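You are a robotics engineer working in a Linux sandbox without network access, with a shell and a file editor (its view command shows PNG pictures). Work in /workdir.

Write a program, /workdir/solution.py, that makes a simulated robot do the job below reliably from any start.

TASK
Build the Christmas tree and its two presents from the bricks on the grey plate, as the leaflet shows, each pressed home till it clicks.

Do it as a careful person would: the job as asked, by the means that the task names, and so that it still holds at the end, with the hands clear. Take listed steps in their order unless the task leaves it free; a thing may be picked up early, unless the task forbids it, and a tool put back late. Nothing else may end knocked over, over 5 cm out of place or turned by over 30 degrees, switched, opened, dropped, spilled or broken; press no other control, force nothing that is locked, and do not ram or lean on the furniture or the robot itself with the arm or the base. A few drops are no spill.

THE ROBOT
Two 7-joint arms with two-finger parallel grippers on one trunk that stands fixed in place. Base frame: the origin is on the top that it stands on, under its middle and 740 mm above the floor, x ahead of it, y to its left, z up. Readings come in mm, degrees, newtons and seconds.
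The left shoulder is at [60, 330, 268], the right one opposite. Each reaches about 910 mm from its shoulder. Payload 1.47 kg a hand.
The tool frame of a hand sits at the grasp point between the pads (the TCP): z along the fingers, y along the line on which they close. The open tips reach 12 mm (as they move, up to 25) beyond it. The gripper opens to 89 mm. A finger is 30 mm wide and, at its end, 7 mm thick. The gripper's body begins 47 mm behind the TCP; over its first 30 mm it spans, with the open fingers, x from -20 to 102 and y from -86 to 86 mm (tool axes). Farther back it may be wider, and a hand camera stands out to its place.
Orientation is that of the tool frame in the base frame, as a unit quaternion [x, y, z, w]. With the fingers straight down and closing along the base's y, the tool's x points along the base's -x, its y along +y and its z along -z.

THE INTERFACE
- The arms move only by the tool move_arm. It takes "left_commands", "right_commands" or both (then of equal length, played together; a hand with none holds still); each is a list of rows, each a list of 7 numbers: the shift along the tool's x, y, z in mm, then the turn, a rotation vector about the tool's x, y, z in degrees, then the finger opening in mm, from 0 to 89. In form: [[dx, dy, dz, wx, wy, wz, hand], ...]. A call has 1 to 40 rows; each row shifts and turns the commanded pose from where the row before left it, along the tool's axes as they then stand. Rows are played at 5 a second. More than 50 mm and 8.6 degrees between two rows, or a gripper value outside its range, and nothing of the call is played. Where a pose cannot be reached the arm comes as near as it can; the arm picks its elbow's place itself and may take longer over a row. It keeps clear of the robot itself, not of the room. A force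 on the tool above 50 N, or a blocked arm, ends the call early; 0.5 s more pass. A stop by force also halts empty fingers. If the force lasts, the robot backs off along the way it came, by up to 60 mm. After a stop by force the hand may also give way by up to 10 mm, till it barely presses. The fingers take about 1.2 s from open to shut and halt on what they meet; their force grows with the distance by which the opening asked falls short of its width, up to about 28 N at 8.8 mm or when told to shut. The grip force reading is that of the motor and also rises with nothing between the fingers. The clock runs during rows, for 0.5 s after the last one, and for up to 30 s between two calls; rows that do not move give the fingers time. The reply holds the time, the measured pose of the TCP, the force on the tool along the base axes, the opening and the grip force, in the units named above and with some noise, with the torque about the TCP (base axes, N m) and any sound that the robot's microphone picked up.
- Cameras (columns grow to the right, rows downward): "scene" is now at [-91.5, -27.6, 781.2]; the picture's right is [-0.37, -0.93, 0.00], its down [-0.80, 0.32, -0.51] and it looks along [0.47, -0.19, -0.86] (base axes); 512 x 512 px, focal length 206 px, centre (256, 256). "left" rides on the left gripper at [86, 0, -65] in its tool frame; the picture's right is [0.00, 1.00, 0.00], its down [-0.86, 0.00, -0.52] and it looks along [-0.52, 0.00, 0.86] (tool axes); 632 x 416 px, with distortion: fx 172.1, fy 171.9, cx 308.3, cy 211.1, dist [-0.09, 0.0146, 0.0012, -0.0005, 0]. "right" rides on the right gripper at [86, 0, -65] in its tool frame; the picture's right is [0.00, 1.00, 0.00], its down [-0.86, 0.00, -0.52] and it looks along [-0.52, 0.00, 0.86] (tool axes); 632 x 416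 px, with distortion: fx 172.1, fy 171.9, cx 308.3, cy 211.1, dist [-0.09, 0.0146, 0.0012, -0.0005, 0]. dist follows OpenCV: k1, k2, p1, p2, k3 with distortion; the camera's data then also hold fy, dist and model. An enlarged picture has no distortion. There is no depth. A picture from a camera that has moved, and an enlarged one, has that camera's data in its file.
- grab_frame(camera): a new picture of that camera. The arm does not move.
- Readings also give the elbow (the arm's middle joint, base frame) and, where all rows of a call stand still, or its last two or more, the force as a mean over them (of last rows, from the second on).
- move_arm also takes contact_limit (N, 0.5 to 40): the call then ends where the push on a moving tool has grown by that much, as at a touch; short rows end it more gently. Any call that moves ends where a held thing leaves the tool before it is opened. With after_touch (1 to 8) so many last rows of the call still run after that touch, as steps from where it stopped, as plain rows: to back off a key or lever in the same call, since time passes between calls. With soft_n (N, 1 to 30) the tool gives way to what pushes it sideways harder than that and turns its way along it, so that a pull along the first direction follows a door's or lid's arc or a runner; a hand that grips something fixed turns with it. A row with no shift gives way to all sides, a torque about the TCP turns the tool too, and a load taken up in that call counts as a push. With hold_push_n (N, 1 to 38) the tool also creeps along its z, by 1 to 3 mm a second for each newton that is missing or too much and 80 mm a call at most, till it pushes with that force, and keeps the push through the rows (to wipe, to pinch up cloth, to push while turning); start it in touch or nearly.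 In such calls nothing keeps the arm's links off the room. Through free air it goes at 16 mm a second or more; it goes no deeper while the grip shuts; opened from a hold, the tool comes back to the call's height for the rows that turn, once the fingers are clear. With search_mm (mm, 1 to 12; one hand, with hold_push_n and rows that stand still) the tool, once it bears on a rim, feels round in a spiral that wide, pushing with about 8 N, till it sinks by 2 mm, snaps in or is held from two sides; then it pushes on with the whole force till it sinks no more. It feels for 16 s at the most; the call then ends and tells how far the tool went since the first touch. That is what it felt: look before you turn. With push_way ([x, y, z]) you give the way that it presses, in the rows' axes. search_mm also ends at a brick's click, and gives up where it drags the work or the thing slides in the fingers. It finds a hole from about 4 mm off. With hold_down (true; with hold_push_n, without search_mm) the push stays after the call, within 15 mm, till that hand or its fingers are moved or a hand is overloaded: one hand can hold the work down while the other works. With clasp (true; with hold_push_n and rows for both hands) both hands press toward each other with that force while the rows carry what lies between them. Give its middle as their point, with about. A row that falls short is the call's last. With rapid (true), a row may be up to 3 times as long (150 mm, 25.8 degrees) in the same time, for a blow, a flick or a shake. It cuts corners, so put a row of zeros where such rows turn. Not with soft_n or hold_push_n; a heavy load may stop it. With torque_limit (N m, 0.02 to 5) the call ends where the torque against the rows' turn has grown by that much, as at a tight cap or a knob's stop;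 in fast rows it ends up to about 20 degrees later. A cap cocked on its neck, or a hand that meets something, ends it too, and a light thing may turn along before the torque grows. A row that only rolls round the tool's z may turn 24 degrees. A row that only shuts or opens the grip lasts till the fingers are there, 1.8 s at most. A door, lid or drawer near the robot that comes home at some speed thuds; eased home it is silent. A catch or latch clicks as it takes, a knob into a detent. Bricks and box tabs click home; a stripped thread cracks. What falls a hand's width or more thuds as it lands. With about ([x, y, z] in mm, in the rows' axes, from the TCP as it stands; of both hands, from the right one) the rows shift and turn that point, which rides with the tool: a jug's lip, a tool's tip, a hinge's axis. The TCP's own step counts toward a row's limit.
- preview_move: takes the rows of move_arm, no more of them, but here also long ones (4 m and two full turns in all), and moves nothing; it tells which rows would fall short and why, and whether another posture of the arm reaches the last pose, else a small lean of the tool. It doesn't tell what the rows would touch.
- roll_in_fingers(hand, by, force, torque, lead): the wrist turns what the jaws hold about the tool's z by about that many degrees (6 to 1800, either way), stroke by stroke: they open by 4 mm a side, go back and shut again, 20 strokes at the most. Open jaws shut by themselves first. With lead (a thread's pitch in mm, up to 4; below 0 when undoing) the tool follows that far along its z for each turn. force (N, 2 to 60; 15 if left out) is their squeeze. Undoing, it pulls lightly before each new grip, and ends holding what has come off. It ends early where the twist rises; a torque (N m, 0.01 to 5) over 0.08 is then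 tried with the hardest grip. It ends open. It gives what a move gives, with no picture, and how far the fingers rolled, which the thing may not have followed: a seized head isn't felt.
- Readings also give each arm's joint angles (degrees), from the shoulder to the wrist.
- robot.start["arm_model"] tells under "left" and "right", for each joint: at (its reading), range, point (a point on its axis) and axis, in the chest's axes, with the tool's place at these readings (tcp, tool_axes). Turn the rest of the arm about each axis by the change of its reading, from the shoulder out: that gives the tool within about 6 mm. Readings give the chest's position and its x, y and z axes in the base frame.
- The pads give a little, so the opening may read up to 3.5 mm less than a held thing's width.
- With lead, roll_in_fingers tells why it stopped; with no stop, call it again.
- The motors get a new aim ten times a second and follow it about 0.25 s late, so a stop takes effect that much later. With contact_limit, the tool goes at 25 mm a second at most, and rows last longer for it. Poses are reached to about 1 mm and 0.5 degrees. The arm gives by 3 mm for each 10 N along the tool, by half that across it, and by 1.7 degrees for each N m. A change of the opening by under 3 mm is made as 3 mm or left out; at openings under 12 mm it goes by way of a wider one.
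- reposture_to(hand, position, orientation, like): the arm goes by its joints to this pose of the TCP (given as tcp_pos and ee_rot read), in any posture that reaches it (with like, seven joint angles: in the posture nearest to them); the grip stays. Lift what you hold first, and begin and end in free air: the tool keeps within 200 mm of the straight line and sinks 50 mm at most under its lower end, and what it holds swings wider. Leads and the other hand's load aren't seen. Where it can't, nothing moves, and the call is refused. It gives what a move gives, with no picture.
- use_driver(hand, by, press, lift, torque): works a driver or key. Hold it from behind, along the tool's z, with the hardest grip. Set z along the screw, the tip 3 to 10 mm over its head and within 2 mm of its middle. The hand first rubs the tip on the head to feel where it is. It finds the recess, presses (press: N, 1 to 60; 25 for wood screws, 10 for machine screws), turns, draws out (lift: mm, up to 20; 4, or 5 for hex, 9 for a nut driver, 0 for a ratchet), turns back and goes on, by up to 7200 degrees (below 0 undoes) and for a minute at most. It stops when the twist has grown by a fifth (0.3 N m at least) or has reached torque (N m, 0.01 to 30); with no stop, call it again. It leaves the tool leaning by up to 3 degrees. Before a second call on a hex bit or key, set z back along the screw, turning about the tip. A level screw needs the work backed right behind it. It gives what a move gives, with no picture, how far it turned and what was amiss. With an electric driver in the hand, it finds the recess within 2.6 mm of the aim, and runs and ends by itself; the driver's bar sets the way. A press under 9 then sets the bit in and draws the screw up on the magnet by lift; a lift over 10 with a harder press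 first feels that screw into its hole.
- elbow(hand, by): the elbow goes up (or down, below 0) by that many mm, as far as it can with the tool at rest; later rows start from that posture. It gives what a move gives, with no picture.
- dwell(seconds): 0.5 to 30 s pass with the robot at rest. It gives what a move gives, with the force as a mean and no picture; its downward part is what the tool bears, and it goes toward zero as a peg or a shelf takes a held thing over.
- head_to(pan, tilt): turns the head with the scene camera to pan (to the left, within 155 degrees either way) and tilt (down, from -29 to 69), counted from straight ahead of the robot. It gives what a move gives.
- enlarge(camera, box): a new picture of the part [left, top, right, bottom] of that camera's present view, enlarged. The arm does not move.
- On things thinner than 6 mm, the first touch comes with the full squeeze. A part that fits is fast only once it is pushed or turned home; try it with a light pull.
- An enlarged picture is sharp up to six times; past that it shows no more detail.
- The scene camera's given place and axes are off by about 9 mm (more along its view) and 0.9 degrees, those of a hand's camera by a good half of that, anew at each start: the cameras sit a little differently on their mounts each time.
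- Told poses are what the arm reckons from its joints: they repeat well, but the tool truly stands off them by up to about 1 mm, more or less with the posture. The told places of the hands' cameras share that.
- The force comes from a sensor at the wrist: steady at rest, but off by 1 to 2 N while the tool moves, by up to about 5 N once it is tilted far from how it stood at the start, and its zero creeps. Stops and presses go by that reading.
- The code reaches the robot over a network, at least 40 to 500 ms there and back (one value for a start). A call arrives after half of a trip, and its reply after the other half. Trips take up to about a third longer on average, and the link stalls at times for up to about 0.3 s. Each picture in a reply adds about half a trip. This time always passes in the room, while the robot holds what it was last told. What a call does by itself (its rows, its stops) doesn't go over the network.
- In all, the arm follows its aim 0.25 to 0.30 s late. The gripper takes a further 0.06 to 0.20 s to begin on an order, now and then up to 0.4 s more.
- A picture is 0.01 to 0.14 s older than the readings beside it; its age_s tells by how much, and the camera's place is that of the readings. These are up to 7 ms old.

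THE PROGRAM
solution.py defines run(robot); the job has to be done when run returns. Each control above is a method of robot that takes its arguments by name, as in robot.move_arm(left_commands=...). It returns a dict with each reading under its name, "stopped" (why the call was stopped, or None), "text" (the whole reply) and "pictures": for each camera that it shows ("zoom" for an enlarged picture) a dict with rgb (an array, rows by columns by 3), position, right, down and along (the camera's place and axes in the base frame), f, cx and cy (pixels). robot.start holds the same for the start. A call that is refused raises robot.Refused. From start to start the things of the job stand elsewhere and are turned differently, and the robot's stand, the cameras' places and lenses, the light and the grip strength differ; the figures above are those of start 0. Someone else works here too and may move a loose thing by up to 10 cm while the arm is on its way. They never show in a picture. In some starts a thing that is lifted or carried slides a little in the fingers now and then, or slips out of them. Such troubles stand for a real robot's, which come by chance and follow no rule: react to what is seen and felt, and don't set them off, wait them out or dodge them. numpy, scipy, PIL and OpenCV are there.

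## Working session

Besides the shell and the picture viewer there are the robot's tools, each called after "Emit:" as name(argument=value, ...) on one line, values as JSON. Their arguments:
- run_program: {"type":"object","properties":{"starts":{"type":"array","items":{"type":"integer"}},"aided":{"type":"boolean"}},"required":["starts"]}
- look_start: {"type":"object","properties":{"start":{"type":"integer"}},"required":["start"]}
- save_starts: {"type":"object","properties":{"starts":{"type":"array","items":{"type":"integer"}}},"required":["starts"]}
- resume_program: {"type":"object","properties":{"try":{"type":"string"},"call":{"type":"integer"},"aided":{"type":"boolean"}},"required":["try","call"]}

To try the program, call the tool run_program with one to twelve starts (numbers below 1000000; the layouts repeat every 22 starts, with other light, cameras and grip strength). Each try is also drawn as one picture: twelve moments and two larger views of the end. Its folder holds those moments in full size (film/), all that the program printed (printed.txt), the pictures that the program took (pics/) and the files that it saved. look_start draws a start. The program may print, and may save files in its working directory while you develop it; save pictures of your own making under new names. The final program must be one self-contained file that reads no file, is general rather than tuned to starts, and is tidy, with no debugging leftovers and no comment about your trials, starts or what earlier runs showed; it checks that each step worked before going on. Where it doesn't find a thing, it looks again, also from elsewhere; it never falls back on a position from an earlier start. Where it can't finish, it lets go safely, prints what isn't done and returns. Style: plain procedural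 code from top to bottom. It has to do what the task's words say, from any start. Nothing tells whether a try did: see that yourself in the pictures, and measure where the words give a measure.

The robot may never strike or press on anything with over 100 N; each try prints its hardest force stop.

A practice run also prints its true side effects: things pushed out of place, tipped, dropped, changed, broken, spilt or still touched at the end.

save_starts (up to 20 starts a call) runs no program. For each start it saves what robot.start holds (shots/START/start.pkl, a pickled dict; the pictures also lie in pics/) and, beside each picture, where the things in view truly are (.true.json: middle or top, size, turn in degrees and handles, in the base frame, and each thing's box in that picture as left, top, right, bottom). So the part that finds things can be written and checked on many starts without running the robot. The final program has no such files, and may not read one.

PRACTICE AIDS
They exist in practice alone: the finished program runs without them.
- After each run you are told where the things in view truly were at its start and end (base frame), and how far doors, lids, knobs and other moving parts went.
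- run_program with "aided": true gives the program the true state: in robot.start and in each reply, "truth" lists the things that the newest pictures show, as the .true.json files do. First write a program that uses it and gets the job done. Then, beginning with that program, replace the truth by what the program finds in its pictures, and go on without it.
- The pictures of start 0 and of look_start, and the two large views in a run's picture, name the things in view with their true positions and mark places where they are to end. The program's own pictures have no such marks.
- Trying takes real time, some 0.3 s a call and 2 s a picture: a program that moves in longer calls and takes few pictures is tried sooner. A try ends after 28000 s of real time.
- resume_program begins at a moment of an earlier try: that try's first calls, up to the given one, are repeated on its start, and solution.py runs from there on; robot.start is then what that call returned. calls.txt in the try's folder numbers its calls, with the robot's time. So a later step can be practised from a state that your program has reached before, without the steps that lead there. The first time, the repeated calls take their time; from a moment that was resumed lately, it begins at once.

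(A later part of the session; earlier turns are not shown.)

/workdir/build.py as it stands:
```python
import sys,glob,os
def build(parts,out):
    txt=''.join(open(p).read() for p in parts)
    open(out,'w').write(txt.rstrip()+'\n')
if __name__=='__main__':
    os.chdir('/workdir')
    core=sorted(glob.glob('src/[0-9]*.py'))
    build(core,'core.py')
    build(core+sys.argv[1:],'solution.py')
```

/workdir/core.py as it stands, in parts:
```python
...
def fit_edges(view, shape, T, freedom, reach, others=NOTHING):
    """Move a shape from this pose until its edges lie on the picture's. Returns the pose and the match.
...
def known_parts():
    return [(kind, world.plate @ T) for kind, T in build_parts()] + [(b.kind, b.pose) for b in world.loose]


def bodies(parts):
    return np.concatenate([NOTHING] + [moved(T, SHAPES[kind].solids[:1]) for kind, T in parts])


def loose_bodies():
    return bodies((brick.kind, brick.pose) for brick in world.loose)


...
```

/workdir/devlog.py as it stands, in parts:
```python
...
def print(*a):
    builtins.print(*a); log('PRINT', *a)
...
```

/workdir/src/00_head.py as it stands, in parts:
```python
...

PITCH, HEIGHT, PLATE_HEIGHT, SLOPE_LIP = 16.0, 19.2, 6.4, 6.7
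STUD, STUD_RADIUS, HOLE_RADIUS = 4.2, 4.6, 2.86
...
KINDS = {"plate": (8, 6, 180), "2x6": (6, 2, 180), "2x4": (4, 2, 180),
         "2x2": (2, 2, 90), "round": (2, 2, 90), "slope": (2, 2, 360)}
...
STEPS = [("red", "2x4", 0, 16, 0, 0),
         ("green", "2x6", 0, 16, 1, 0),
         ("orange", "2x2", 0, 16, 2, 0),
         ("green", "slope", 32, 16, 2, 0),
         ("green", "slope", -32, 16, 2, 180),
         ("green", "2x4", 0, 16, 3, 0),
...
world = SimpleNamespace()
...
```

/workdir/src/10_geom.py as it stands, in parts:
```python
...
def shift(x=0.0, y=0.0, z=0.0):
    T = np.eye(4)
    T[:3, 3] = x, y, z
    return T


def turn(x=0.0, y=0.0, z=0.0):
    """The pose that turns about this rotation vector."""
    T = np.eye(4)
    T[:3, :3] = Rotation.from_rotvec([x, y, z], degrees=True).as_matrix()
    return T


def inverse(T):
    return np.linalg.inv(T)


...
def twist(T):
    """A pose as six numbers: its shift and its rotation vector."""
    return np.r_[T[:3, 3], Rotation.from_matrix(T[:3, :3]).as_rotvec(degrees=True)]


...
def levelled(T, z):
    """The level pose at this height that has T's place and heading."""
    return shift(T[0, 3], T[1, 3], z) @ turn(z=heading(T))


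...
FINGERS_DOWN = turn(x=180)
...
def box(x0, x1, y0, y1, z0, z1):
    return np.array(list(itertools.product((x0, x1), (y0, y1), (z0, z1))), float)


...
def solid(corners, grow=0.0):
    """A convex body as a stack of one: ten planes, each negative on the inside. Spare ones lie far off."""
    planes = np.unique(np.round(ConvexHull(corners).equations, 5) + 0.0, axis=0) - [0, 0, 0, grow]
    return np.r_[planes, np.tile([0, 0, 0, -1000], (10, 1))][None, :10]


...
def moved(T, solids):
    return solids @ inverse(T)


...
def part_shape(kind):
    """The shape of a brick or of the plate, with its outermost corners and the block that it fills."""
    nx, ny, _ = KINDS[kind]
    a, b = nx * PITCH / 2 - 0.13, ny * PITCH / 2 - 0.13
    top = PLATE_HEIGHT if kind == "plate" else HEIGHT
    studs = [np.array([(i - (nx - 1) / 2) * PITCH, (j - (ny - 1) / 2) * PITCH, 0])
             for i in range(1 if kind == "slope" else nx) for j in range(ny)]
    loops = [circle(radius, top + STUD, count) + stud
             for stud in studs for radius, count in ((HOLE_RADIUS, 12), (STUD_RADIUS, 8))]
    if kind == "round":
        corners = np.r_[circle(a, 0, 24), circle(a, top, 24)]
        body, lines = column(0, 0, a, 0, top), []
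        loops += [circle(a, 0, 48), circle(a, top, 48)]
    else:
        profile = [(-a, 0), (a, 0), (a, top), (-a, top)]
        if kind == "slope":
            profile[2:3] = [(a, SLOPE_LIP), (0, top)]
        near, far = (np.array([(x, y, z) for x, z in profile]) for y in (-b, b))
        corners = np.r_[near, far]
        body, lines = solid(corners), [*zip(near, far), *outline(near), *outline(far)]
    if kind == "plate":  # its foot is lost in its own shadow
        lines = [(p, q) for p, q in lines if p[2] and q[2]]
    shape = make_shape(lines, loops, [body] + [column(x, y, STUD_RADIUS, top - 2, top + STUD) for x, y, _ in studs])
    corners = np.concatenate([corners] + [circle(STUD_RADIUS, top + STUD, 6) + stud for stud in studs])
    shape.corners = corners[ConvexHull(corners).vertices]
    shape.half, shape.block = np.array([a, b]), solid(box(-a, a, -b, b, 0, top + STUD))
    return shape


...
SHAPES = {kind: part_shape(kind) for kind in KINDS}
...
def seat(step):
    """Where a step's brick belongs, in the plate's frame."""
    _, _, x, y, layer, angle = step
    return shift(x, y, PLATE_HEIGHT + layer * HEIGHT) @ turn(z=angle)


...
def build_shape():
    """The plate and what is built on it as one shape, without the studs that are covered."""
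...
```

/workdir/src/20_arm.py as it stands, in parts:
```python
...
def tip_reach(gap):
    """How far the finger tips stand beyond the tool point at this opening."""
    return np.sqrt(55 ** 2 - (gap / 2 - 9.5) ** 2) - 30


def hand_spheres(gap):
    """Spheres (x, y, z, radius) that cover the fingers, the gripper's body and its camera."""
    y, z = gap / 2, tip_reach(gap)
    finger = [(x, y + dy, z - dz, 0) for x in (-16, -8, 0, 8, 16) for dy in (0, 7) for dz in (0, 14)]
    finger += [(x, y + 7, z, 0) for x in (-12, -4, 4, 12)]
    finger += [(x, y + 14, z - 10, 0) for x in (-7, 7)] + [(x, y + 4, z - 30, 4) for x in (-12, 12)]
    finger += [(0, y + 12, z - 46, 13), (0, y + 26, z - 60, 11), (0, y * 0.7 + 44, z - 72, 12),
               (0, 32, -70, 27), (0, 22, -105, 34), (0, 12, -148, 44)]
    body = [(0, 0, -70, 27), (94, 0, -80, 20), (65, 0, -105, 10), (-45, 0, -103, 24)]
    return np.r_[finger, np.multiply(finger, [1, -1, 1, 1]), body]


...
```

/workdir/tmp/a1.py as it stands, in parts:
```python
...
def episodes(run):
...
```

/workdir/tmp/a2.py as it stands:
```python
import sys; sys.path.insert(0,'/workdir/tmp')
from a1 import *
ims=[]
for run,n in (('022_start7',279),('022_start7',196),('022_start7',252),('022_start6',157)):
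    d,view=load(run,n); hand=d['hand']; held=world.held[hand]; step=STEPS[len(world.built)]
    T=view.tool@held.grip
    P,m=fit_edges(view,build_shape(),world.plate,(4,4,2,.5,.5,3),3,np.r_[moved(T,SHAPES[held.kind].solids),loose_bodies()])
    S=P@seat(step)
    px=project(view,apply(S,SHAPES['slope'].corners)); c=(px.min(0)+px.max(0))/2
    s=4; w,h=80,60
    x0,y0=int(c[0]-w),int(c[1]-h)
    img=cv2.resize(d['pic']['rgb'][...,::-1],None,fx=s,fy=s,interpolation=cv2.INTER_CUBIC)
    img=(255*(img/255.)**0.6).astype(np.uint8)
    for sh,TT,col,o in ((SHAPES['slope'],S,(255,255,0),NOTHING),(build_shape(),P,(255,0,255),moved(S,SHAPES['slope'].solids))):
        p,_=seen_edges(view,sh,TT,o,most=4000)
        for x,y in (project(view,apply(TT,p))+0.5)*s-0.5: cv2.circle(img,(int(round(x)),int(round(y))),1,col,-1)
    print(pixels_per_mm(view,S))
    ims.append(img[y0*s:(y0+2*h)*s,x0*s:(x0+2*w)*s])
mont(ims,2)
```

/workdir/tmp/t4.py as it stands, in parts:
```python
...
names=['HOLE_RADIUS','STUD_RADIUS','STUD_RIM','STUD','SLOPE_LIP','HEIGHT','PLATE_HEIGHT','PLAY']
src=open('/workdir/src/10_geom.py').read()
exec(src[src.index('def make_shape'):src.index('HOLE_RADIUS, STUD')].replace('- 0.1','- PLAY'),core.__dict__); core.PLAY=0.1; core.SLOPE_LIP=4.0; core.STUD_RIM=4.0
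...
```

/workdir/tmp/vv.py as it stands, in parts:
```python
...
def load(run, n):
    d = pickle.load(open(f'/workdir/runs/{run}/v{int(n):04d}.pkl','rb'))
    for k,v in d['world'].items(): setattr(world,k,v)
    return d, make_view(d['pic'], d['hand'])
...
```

View /workdir/tmp/a.png

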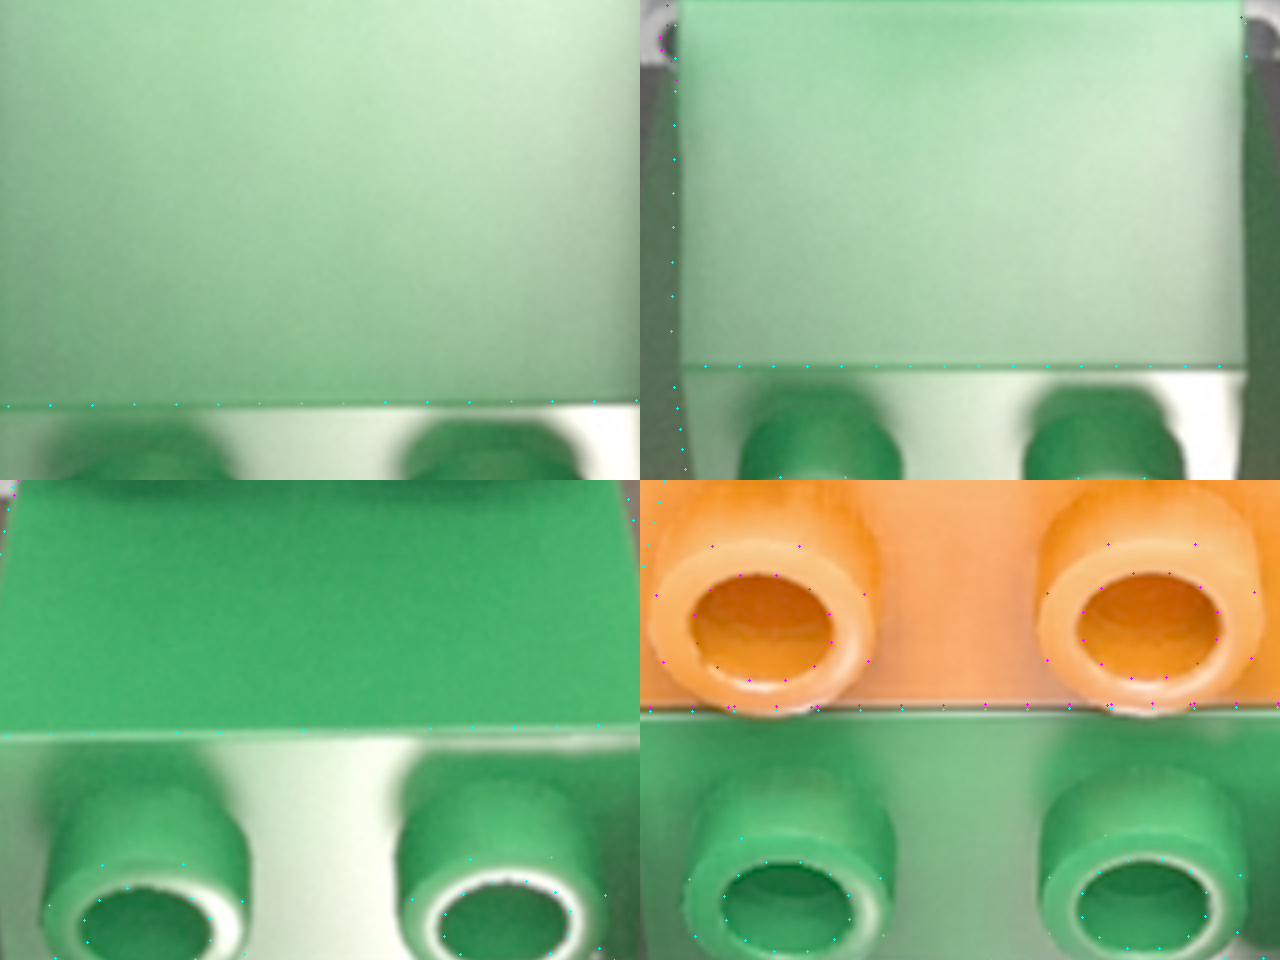

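```bash
cd /workdir && sed -i 's/s=4; w,h=80,60/s=3; w,h=105,100/; s/x0,y0=int(c\[0\]-w),int(c\[1\]-h)/x0,y0=int(c[0]-w),max(0,int(c[1]-h))/' tmp/a2.py && python3 tmp/a2.py
```

```text
4.791723094578046
3.9383670474226946
4.381982599444185
4.528110793614107
```

View /workdir/tmp/a.png

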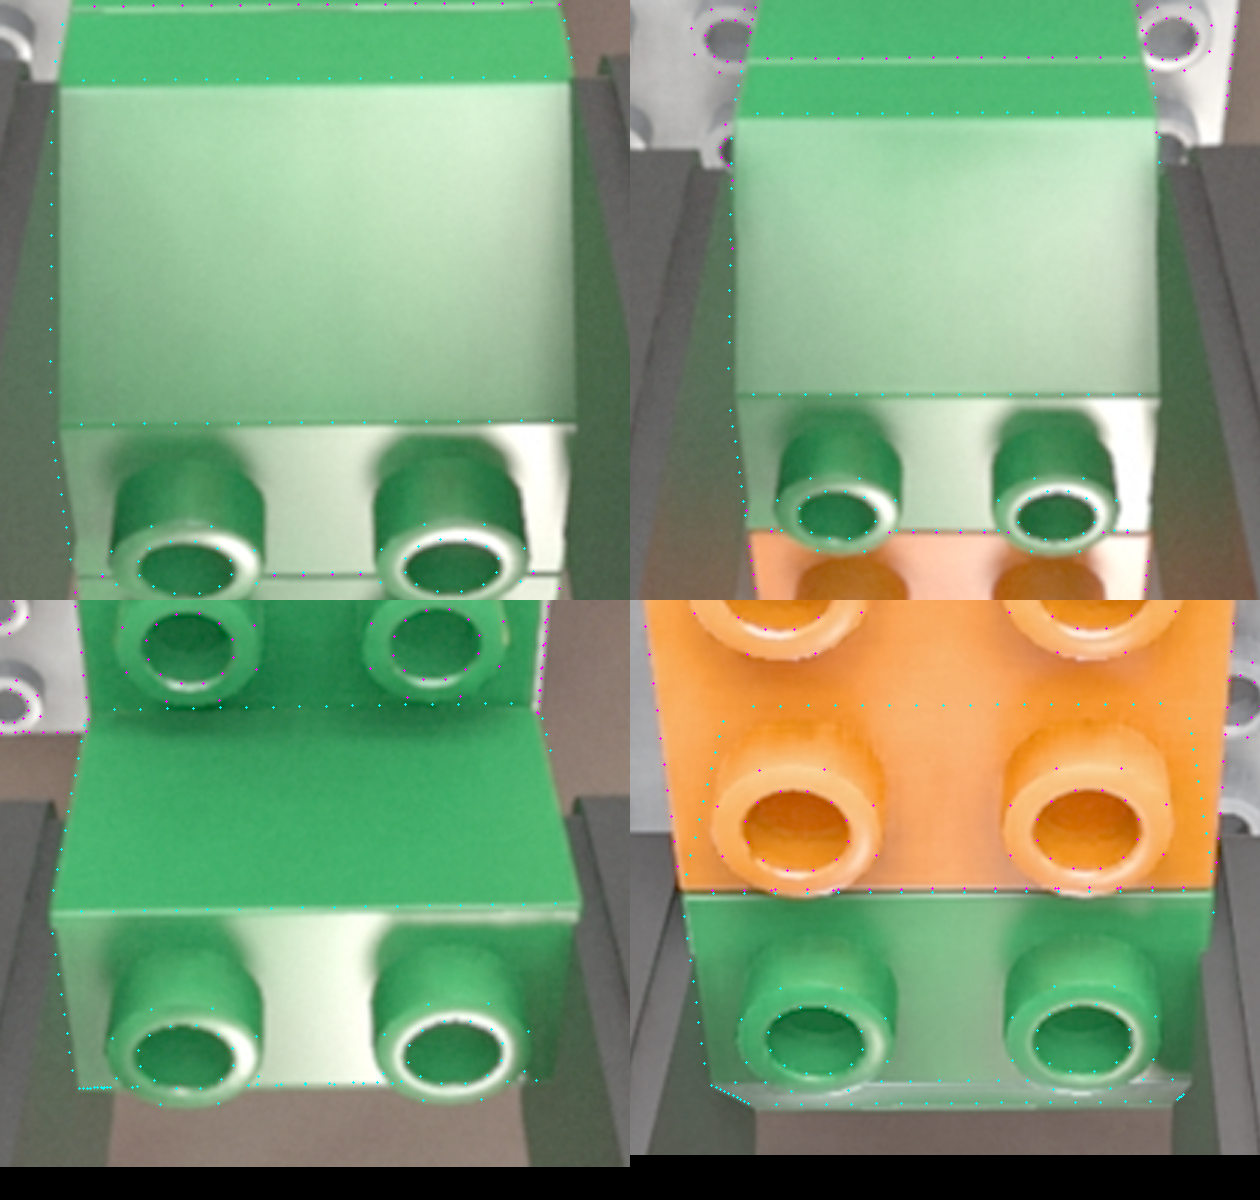

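```bash
cd /workdir && cat > tmp/a3.py <<'E'
import sys; sys.path.insert(0,'/workdir/tmp')
from a1 import *
EPS=[e for run in sys.argv[1:] for e in episodes(run)]
def setup(lip=6.7,cut=0,stud=4.2,hole=2.86,sr=4.6):
    core.SLOPE_LIP,core.STUD,core.HOLE_RADIUS,core.STUD_RADIUS=lip,stud,hole,sr
    for k in KINDS: SHAPES[k]=core.part_shape(k)
    def hand_solids(gap):
        y, z = gap / 2-cut, tip_reach(gap)
        finger = np.r_[box(-17, 17, y, y + 8+cut, z - 42, z + 0.5), box(-9, 9, y, y + 16+cut, z - 42, z - 8)]
        link = np.r_[box(-13, 13, y, y + 26, z - 45, z - 35), box(-13, 13, 10, 85, -62, -60)]
        parts = [part * [1, side, 1] for part in (finger, link) for side in (1, -1)]
        return np.concatenate([solid(part) for part in parts + [box(-38, 38, -56, 56, -150, -44)]])
    core.hand_solids=hand_solids
def evaluate(fr=(3,3,3,4,4,4),verbose=False):
    R=[]
    for e in EPS:
        d,view=load(e['run'],e['seated']); hand=d['hand']; held=world.held[hand]; step=STEPS[len(world.built)]
        others=bodies(known_parts()[1:])
        T,m=fit_edges(view,SHAPES[held.kind],view.tool@inverse(shift(.55,0,-.3))@held.grip,(3,3,3,4,4,4),2,others)
        P,m2=fit_edges(view,build_shape(),world.plate,(4,4,2,.5,.5,3),3,np.r_[moved(T,SHAPES[held.kind].solids),loose_bodies()])
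        true=min((P@seat(step)@turn(z=a) for a in range(0,360,90)),key=lambda S:np.abs(twist(inverse(S)@T)).max())
        T,m=fit_edges(view,SHAPES[held.kind],true@shift(.3,.2,-.3),fr,2,others)
        F=true.copy(); F[:3,:3]=(levelled(view.tool@FINGERS_DOWN,0))[:3,:3]
        dlt=twist(inverse(F)@T@inverse(true)@F)
        lab=held.kind+('+' if (inverse(view.tool)@T)[0,0]>0 else '-')*(held.kind=='slope')
        R.append((lab,dlt,m,m2))
        if verbose: print(e['run'],e['seated'],lab.ljust(7),dlt,round(m,2),round(m2,2))
    for lab in sorted({r[0] for r in R}):
        A=np.array([r[1] for r in R if r[0]==lab]); print('  ',lab.ljust(7),len(A),A.mean(0),A.std(0), np.mean([r[2] for r in R if r[0]==lab]).round(2))
if __name__=='__main__':
    for kw in (dict(),dict(lip=7.5),dict(lip=7.5,cut=0.9)):
        print(kw); setup(**kw); evaluate()
    print('tilt prior'); evaluate((3,3,3,.3,.3,4))
E
python3 tmp/a3.py 022_start6 022_start7 021_start6 021_start7
```

```text
{}
   2x2     6 [-0.84 -0.09 -0.65 -0.13  0.29  0.04] [0.31 0.19 0.11 0.22 0.23 0.31] 0.78
   2x4     6 [-0.65 -0.04 -0.25 -0.09  0.31  0.04] [0.09 0.07 0.07 0.09 0.16 0.07] 0.81
   2x6     4 [-0.58 -0.04 -0.3  -0.11  0.35 -0.  ] [0.05 0.04 0.02 0.05 0.14 0.07] 0.85
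   round   1 [ 0.03  0.02  0.09 -0.06  1.05 -0.1 ] [0. 0. 0. 0. 0. 0.] 0.74
   slope+  4 [-1.5  -0.14 -0.88 -0.3   1.32  0.2 ] [0.19 0.23 0.23 0.59 1.49 0.41] 0.8
   slope-  4 [-0.39 -0.3   0.05 -0.53  0.45  0.64] [0.34 0.27 0.36 0.43 0.3  0.32] 0.77
{'lip': 7.5}
   2x2     6 [-0.92 -0.11 -0.54 -0.1   0.17  0.05] [0.22 0.17 0.22 0.24 0.19 0.31] 0.78
   2x4     6 [-0.65 -0.09 -0.24 -0.05  0.31  0.04] [0.1  0.02 0.05 0.13 0.17 0.07] 0.81
   2x6     4 [-0.58 -0.04 -0.3  -0.11  0.35 -0.  ] [0.05 0.04 0.02 0.05 0.14 0.07] 0.85
   round   1 [-0.37  0.02  0.09 -0.06  0.01 -0.14] [0. 0. 0. 0. 0. 0.] 0.74
   slope+  4 [ 0.32 -0.3   0.38 -0.54  0.39  0.12] [0.22 0.2  0.07 0.42 0.96 0.45] 0.75
   slope-  4 [-0.02 -0.27 -0.19 -0.39 -0.7   0.72] [0.48 0.3  0.46 0.52 0.25 0.64] 0.77
{'lip': 7.5, 'cut': 0.9}
   2x2     6 [-0.6   0.   -0.26  0.11  0.11 -0.21] [0.13 0.06 0.18 0.12 0.24 0.14] 0.82
   2x4     6 [-0.54 -0.06 -0.17 -0.01  0.29  0.01] [0.08 0.04 0.1  0.09 0.18 0.05] 0.84
   2x6     4 [-0.54 -0.03 -0.26 -0.08  0.33 -0.01] [0.04 0.02 0.03 0.07 0.14 0.06] 0.87
   round   1 [-0.11  0.03  0.25 -0.06 -0.14 -0.17] [0. 0. 0. 0. 0. 0.] 0.77
   slope+  4 [ 0.43 -0.23  0.48 -0.35  0.32  0.07] [0.26 0.13 0.1  0.15 0.95 0.11] 0.83
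   slope-  4 [ 0.06 -0.28 -0.12 -0.48 -0.7   0.72] [0.71 0.29 0.63 0.55 0.22 0.65] 0.77
tilt prior
   2x2     6 [-0.55 -0.03 -0.24  0.01  0.05 -0.13] [0.18 0.06 0.22 0.02 0.08 0.1 ] 0.81
   2x4     6 [-0.46 -0.05 -0.14  0.02  0.09 -0.  ] [0.14 0.06 0.13 0.03 0.05 0.06] 0.83
   2x6     4 [-0.49 -0.01 -0.23 -0.04  0.27 -0.01] [0.03 0.03 0.05 0.03 0.11 0.06] 0.87
   round   1 [-0.18  0.05  0.22 -0.02 -0.05 -0.18] [0. 0. 0. 0. 0. 0.] 0.77
   slope+  4 [ 0.48 -0.13  0.44 -0.01  0.03 -0.23] [0.12 0.09 0.13 0.   0.09 0.14] 0.82
   slope-  4 [-0.17  0.03 -0.21  0.   -0.25 -0.05] [0.76 0.12 0.65 0.02 0.14 0.43] 0.75
```

```bash
cd /workdir && cat > tmp/a4.py <<'E'
import sys; sys.path.insert(0,'/workdir/tmp')
from a3 import *
for kw in (dict(lip=7.0,cut=0.9),dict(lip=7.2,cut=0.9),dict(lip=7.2,cut=0.9,hole=2.8),dict(lip=7.2,cut=0.9,hole=2.95),dict(lip=7.2,cut=0.9,stud=4.4),dict(lip=7.2,cut=0.9,stud=4.0)):
    print(kw); setup(**kw); evaluate((3,3,3,1,1,4))
setup(lip=7.2,cut=0.9); evaluate((3,3,3,1,1,4),True)
E
python3 tmp/a4.py 022_start6 022_start7 021_start6 021_start7
```

```text
{'lip': 7.0, 'cut': 0.9}
   2x2     6 [-0.58  0.   -0.26  0.07  0.11 -0.18] [0.14 0.05 0.19 0.08 0.21 0.12] 0.82
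   2x4     6 [-0.51 -0.04 -0.16 -0.02  0.28  0.01] [0.08 0.03 0.11 0.06 0.14 0.05] 0.85
   2x6     4 [-0.54 -0.02 -0.26 -0.07  0.33 -0.01] [0.04 0.03 0.03 0.06 0.13 0.06] 0.87
   round   1 [-0.09  0.04  0.25 -0.06 -0.11 -0.17] [0. 0. 0. 0. 0. 0.] 0.77
   slope+  4 [ 0.33 -0.14  0.28 -0.04 -0.63 -0.22] [0.24 0.11 0.12 0.08 0.51 0.26] 0.83
   slope-  4 [-0.33 -0.07 -0.1  -0.12  0.04  0.22] [0.64 0.13 0.56 0.22 0.21 0.26] 0.76
{'lip': 7.2, 'cut': 0.9}
   2x2     6 [-0.58  0.   -0.25  0.07  0.11 -0.18] [0.13 0.05 0.19 0.08 0.21 0.12] 0.82
   2x4     6 [-0.52 -0.05 -0.16 -0.01  0.28  0.01] [0.08 0.03 0.11 0.07 0.15 0.05] 0.85
   2x6     4 [-0.54 -0.02 -0.26 -0.07  0.33 -0.01] [0.04 0.03 0.03 0.06 0.13 0.06] 0.87
   round   1 [-0.09  0.04  0.24 -0.06 -0.11 -0.18] [0. 0. 0. 0. 0. 0.] 0.77
   slope+  4 [ 0.43 -0.15  0.37 -0.05 -0.39 -0.23] [0.23 0.11 0.11 0.06 0.51 0.22] 0.84
   slope-  4 [-0.26 -0.09 -0.17 -0.13 -0.22  0.32] [0.63 0.13 0.56 0.22 0.2  0.28] 0.76
{'lip': 7.2, 'cut': 0.9, 'hole': 2.8}
   2x2     6 [-0.57  0.01 -0.26  0.07  0.11 -0.2 ] [0.14 0.06 0.18 0.09 0.23 0.12] 0.79
   2x4     6 [-0.5  -0.06 -0.15 -0.04  0.31  0.  ] [0.13 0.04 0.13 0.09 0.17 0.05] 0.83
   2x6     4 [-0.55 -0.03 -0.26 -0.08  0.33 -0.  ] [0.04 0.03 0.03 0.07 0.14 0.06] 0.86
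   round   1 [-0.1   0.05  0.22 -0.05 -0.06 -0.21] [0. 0. 0. 0. 0. 0.] 0.76
   slope+  4 [ 0.4  -0.16  0.34 -0.05 -0.35 -0.22] [0.23 0.12 0.12 0.06 0.52 0.2 ] 0.83
   slope-  4 [ 0.06 -0.    0.11 -0.07 -0.14 -0.02] [0.7  0.17 0.58 0.2  0.16 0.27] 0.76
{'lip': 7.2, 'cut': 0.9, 'hole': 2.95}
   2x2     6 [-0.58  0.   -0.24  0.07  0.08 -0.16] [0.15 0.04 0.2  0.07 0.21 0.09] 0.83
   2x4     6 [-0.59 -0.03 -0.21  0.05  0.15 -0.01] [0.09 0.04 0.06 0.06 0.09 0.05] 0.84
   2x6     4 [-0.53 -0.02 -0.25 -0.05  0.33 -0.01] [0.04 0.02 0.04 0.06 0.13 0.04] 0.86
   round   1 [-0.08  0.03  0.28 -0.07 -0.2  -0.14] [0. 0. 0. 0. 0. 0.] 0.79
   slope+  4 [ 0.48 -0.14  0.4  -0.04 -0.45 -0.23] [0.24 0.1  0.11 0.09 0.52 0.21] 0.84
   slope-  4 [-0.28 -0.08 -0.19 -0.12 -0.22  0.27] [0.56 0.12 0.49 0.2  0.23 0.3 ] 0.77
{'lip': 7.2, 'cut': 0.9, 'stud': 4.4}
   2x2     6 [-0.78  0.01 -0.41  0.08  0.25 -0.14] [0.21 0.06 0.21 0.07 0.21 0.09] 0.81
   2x4     6 [-0.52 -0.05 -0.21  0.01  0.34 -0.01] [0.24 0.04 0.17 0.08 0.08 0.03] 0.85
   2x6     4 [-0.61 -0.01 -0.31 -0.06  0.38 -0.01] [0.04 0.06 0.04 0.09 0.14 0.04] 0.87
   round   1 [-0.32  0.06 -0.08 -0.04  0.02 -0.17] [0. 0. 0. 0. 0. 0.] 0.8
   slope+  4 [ 0.14 -0.13  0.16 -0.07 -0.17 -0.18] [0.19 0.08 0.14 0.07 0.35 0.13] 0.84
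   slope-  4 [-0.34 -0.03 -0.13 -0.04  0.03 -0.06] [0.68 0.16 0.57 0.29 0.18 0.26] 0.76
{'lip': 7.2, 'cut': 0.9, 'stud': 4.0}
   2x2     6 [-0.31  0.   -0.06  0.1  -0.1  -0.19] [0.16 0.07 0.28 0.04 0.22 0.1 ] 0.81
   2x4     6 [-0.47 -0.03 -0.09  0.01  0.12  0.02] [0.14 0.04 0.09 0.06 0.04 0.07] 0.83
   2x6     4 [-0.52 -0.04 -0.23 -0.08  0.26 -0.  ] [0.08 0.03 0.04 0.03 0.11 0.08] 0.86
   round   1 [-0.28  0.05  0.32 -0.04 -0.08 -0.17] [0. 0. 0. 0. 0. 0.] 0.74
   slope+  4 [ 0.58 -0.19  0.53 -0.11  0.1  -0.25] [0.14 0.14 0.09 0.14 0.32 0.25] 0.81
   slope-  4 [-0.08 -0.04 -0.1  -0.1  -0.45  0.13] [0.56 0.1  0.51 0.15 0.17 0.28] 0.76
022_start6 74 2x4     [-0.58 -0.03 -0.21 -0.03  0.44  0.01] 0.81 0.92
022_start6 101 2x6     [-0.56 -0.03 -0.21 -0.07  0.51 -0.05] 0.86 0.9
022_start6 128 2x2     [-0.55 -0.02 -0.34  0.06 -0.22 -0.28] 0.74 0.85
022_start6 157 slope-  [ 0.34 -0.15  0.38 -0.25 -0.02  0.17] 0.78 0.88
022_start6 246 slope+  [ 0.32 -0.3   0.38 -0.11 -0.1  -0.17] 0.81 0.87
022_start6 273 2x4     [-0.38 -0.12  0.08 -0.01  0.06 -0.06] 0.79 0.87
022_start6 300 slope-  [-1.15  0.11 -0.9   0.22 -0.38  0.1 ] 0.79 0.88
022_start6 339 slope+  [ 0.17 -0.17  0.28 -0.08  0.31 -0.07] 0.84 0.84
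022_start6 366 2x2     [-0.34  0.09 -0.24 -0.01  0.44 -0.02] 0.86 0.81
022_start6 393 round   [-0.09  0.04  0.24 -0.06 -0.11 -0.18] 0.77 0.88
022_start7 70 2x4     [-0.48 -0.03 -0.23 -0.01  0.16  0.09] 0.89 0.91
022_start7 97 2x6     [-0.51 -0.03 -0.31  0.01  0.2   0.08] 0.88 0.89
022_start7 125 2x2     [-0.73 -0.04 -0.39 -0.    0.2  -0.19] 0.88 0.86
022_start7 167 slope-  [ 0.35 -0.25  0.36 -0.38 -0.03  0.22] 0.8 0.86
022_start7 196 slope+  [ 0.46 -0.15  0.28 -0.07 -0.9  -0.6 ] 0.82 0.89
022_start7 223 2x4     [-0.53 -0.07 -0.2   0.11  0.33  0.01] 0.89 0.82
022_start7 252 slope-  [-0.57 -0.09 -0.53 -0.11 -0.46  0.79] 0.67 0.87
022_start7 279 slope+  [ 0.78  0.02  0.55  0.06 -0.85 -0.07] 0.9 0.86
022_start7 353 2x2     [-0.54 -0.01  0.15  0.14  0.02 -0.06] 0.84 0.85
021_start6 74 2x4     [-0.63 -0.02 -0.2  -0.12  0.46 -0.04] 0.8 0.91
021_start6 101 2x6     [-0.59  0.02 -0.25 -0.16  0.4  -0.06] 0.86 0.89
021_start6 128 2x2     [-0.72  0.05 -0.44  0.2  -0.02 -0.37] 0.72 0.86
021_start7 70 2x4     [-0.5  -0.03 -0.21 -0.02  0.22  0.02] 0.89 0.91
021_start7 97 2x6     [-0.49 -0.05 -0.26 -0.05  0.19  0.01] 0.87 0.9
021_start7 125 2x2     [-0.61 -0.06 -0.27  0.04  0.24 -0.17] 0.86 0.87
   2x2     6 [-0.58  0.   -0.25  0.07  0.11 -0.18] [0.13 0.05 0.19 0.08 0.21 0.12] 0.82
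   2x4     6 [-0.52 -0.05 -0.16 -0.01  0.28  0.01] [0.08 0.03 0.11 0.07 0.15 0.05] 0.85
   2x6     4 [-0.54 -0.02 -0.26 -0.07  0.33 -0.01] [0.04 0.03 0.03 0.06 0.13 0.06] 0.87
   round   1 [-0.09  0.04  0.24 -0.06 -0.11 -0.18] [0. 0. 0. 0. 0. 0.] 0.77
   slope+  4 [ 0.43 -0.15  0.37 -0.05 -0.39 -0.23] [0.23 0.11 0.11 0.06 0.51 0.22] 0.84
   slope-  4 [-0.26 -0.09 -0.17 -0.13 -0.22  0.32] [0.63 0.13 0.56 0.22 0.2  0.28] 0.76
```

```bash
cd /workdir && python3 - <<'E'
s=open('src/10_geom.py').read()
s=s.replace("a, b = nx * PITCH / 2 - 0.13, ny * PITCH / 2 - 0.13","a, b = nx * PITCH / 2 - INSET, ny * PITCH / 2 - INSET")
open('src/10_geom.py','w').write(s)
s=open('src/00_head.py').read()
s=s.replace("PITCH, HEIGHT, PLATE_HEIGHT, SLOPE_LIP = 16.0, 19.2, 6.4, 6.7","PITCH, HEIGHT, PLATE_HEIGHT, SLOPE_LIP, INSET = 16.0, 19.2, 6.4, 6.7, 0.13")
open('src/00_head.py','w').write(s)
s=open('tmp/a3.py').read()
s=s.replace("sr=4.6):","sr=4.6,inset=0.13,px=15.3):\n    core.INSET=inset")
s=s.replace("y, z = gap / 2-cut, tip_reach(gap)","y, z = gap / 2, tip_reach(gap)")
s=s.replace("finger = np.r_[box(-17, 17, y, y + 8+cut, z - 42, z + 0.5), box(-9, 9, y, y + 16+cut, z - 42, z - 8)]","finger = np.r_[box(-17, 17, y+0.5, y + 8, z - 42, z + 0.5), box(-9, 9, y+.5, y + 16, z - 42, z - 8)]; pad=box(-px,px,y-cut,y+2,z-42,z+0.5)")
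s=s.replace("for part in (finger, link)","for part in (pad, finger, link)")
open('tmp/a3.py','w').write(s)
E
python3 build.py devlog.py; cat > tmp/a4.py <<'E'
import sys; sys.path.insert(0,'/workdir/tmp')
from a3 import *
for kw in (dict(lip=7.1,cut=0.9),dict(lip=7.1,cut=0.9,inset=0.2),dict(lip=7.1,cut=0.9,inset=0.27),dict(lip=7.1,cut=0.9,inset=0.22,stud=4.35,hole=2.92),dict(lip=6.9,cut=0.9,inset=0.22,stud=4.35,hole=2.92),dict(lip=7.3,cut=0.9,inset=0.22,stud=4.35,hole=2.92)):
    print(kw); setup(**kw); evaluate((3,3,3,1,1,4))
E
python3 tmp/a4.py 022_start6 022_start7 021_start6 021_start7
```

```text
{'lip': 7.1, 'cut': 0.9}
   2x2     6 [-0.49  0.   -0.19  0.06  0.07 -0.16] [0.09 0.05 0.17 0.05 0.21 0.11] 0.83
   2x4     6 [-0.51 -0.04 -0.16 -0.02  0.28  0.01] [0.07 0.02 0.11 0.07 0.14 0.05] 0.85
   2x6     4 [-0.53 -0.02 -0.25 -0.07  0.32 -0.01] [0.04 0.03 0.03 0.06 0.13 0.06] 0.87
   round   1 [-0.08  0.04  0.25 -0.06 -0.11 -0.18] [0. 0. 0. 0. 0. 0.] 0.77
   slope+  4 [ 0.37 -0.15  0.31 -0.09 -0.5  -0.12] [0.23 0.08 0.11 0.05 0.53 0.23] 0.83
   slope-  4 [-0.18 -0.09 -0.04 -0.14 -0.11  0.28] [0.37 0.12 0.34 0.2  0.23 0.23] 0.78
{'lip': 7.1, 'cut': 0.9, 'inset': 0.2}
   2x2     6 [-0.35  0.01 -0.1   0.06  0.05 -0.17] [0.15 0.04 0.07 0.05 0.2  0.1 ] 0.84
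   2x4     6 [-0.25 -0.03 -0.04  0.02  0.1  -0.01] [0.13 0.03 0.11 0.06 0.11 0.06] 0.84
   2x6     4 [-0.37 -0.02 -0.17 -0.07  0.25 -0.01] [0.03 0.04 0.05 0.07 0.13 0.05] 0.87
   round   1 [-0.05  0.03  0.2  -0.05 -0.21 -0.17] [0. 0. 0. 0. 0. 0.] 0.78
   slope+  4 [ 0.44 -0.13  0.38 -0.09 -0.48 -0.11] [0.21 0.07 0.1  0.06 0.5  0.18] 0.84
   slope-  4 [-0.03 -0.07  0.08 -0.11 -0.06  0.16] [0.3  0.13 0.26 0.17 0.24 0.32] 0.78
{'lip': 7.1, 'cut': 0.9, 'inset': 0.27}
   2x2     6 [-0.15 -0.    0.01  0.03 -0.03 -0.14] [0.29 0.03 0.15 0.1  0.13 0.13] 0.83
   2x4     6 [-0.05 -0.02  0.04  0.03 -0.03 -0.02] [0.16 0.03 0.1  0.05 0.08 0.05] 0.84
   2x6     4 [-0.21 -0.02 -0.09 -0.08  0.18 -0.02] [0.04 0.05 0.07 0.09 0.12 0.05] 0.87
   round   1 [-0.03  0.03  0.09 -0.06 -0.28 -0.17] [0. 0. 0. 0. 0. 0.] 0.78
   slope+  4 [ 0.49 -0.13  0.39 -0.11 -0.43 -0.1 ] [0.21 0.07 0.13 0.07 0.46 0.14] 0.84
   slope-  4 [ 0.1  -0.08  0.15 -0.13 -0.01  0.2 ] [0.24 0.13 0.21 0.18 0.24 0.31] 0.77
{'lip': 7.1, 'cut': 0.9, 'inset': 0.22, 'stud': 4.35, 'hole': 2.92}
   2x2     6 [-0.39  0.02 -0.15  0.07  0.12 -0.15] [0.11 0.04 0.14 0.04 0.2  0.11] 0.83
   2x4     6 [-0.19 -0.03 -0.05  0.01  0.18 -0.01] [0.2  0.02 0.13 0.07 0.08 0.03] 0.84
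   2x6     4 [-0.37 -0.01 -0.18 -0.06  0.28 -0.02] [0.02 0.06 0.07 0.09 0.13 0.03] 0.87
   round   1 [-0.18  0.04 -0.   -0.04 -0.14 -0.16] [0. 0. 0. 0. 0. 0.] 0.8
   slope+  4 [ 0.25 -0.11  0.25 -0.1  -0.35 -0.08] [0.19 0.06 0.14 0.05 0.38 0.11] 0.84
   slope-  4 [-0.07 -0.04  0.11 -0.06  0.13  0.05] [0.19 0.13 0.14 0.19 0.25 0.25] 0.77
{'lip': 6.9, 'cut': 0.9, 'inset': 0.22, 'stud': 4.35, 'hole': 2.92}
   2x2     6 [-0.39  0.03 -0.15  0.06  0.12 -0.16] [0.12 0.06 0.14 0.05 0.21 0.09] 0.83
   2x4     6 [-0.2  -0.01 -0.06 -0.    0.18 -0.01] [0.2  0.06 0.12 0.06 0.08 0.03] 0.84
   2x6     4 [-0.37 -0.01 -0.18 -0.06  0.28 -0.02] [0.02 0.06 0.07 0.09 0.13 0.03] 0.87
   round   1 [ 0.12  0.01 -0.11 -0.05  0.78 -0.08] [0. 0. 0. 0. 0. 0.] 0.8
   slope+  4 [ 0.09 -0.12  0.12 -0.11 -0.54 -0.08] [0.11 0.05 0.09 0.07 0.42 0.17] 0.82
   slope-  4 [-0.09 -0.04  0.23 -0.06  0.38  0.02] [0.1  0.11 0.11 0.16 0.3  0.22] 0.77
{'lip': 7.3, 'cut': 0.9, 'inset': 0.22, 'stud': 4.35, 'hole': 2.92}
   2x2     6 [-0.39  0.01 -0.15  0.07  0.11 -0.15] [0.11 0.04 0.14 0.04 0.2  0.11] 0.83
   2x4     6 [-0.2  -0.03 -0.05  0.01  0.18 -0.01] [0.19 0.02 0.13 0.07 0.08 0.03] 0.84
   2x6     4 [-0.37 -0.01 -0.18 -0.06  0.28 -0.02] [0.02 0.06 0.07 0.09 0.13 0.03] 0.87
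   round   1 [-0.18  0.04 -0.   -0.04 -0.15 -0.16] [0. 0. 0. 0. 0. 0.] 0.8
   slope+  4 [ 0.32 -0.11  0.33 -0.08 -0.06 -0.08] [0.16 0.08 0.15 0.1  0.32 0.09] 0.85
   slope-  4 [ 0.03 -0.02  0.05 -0.03 -0.12 -0.04] [0.24 0.15 0.18 0.22 0.23 0.24] 0.78
```

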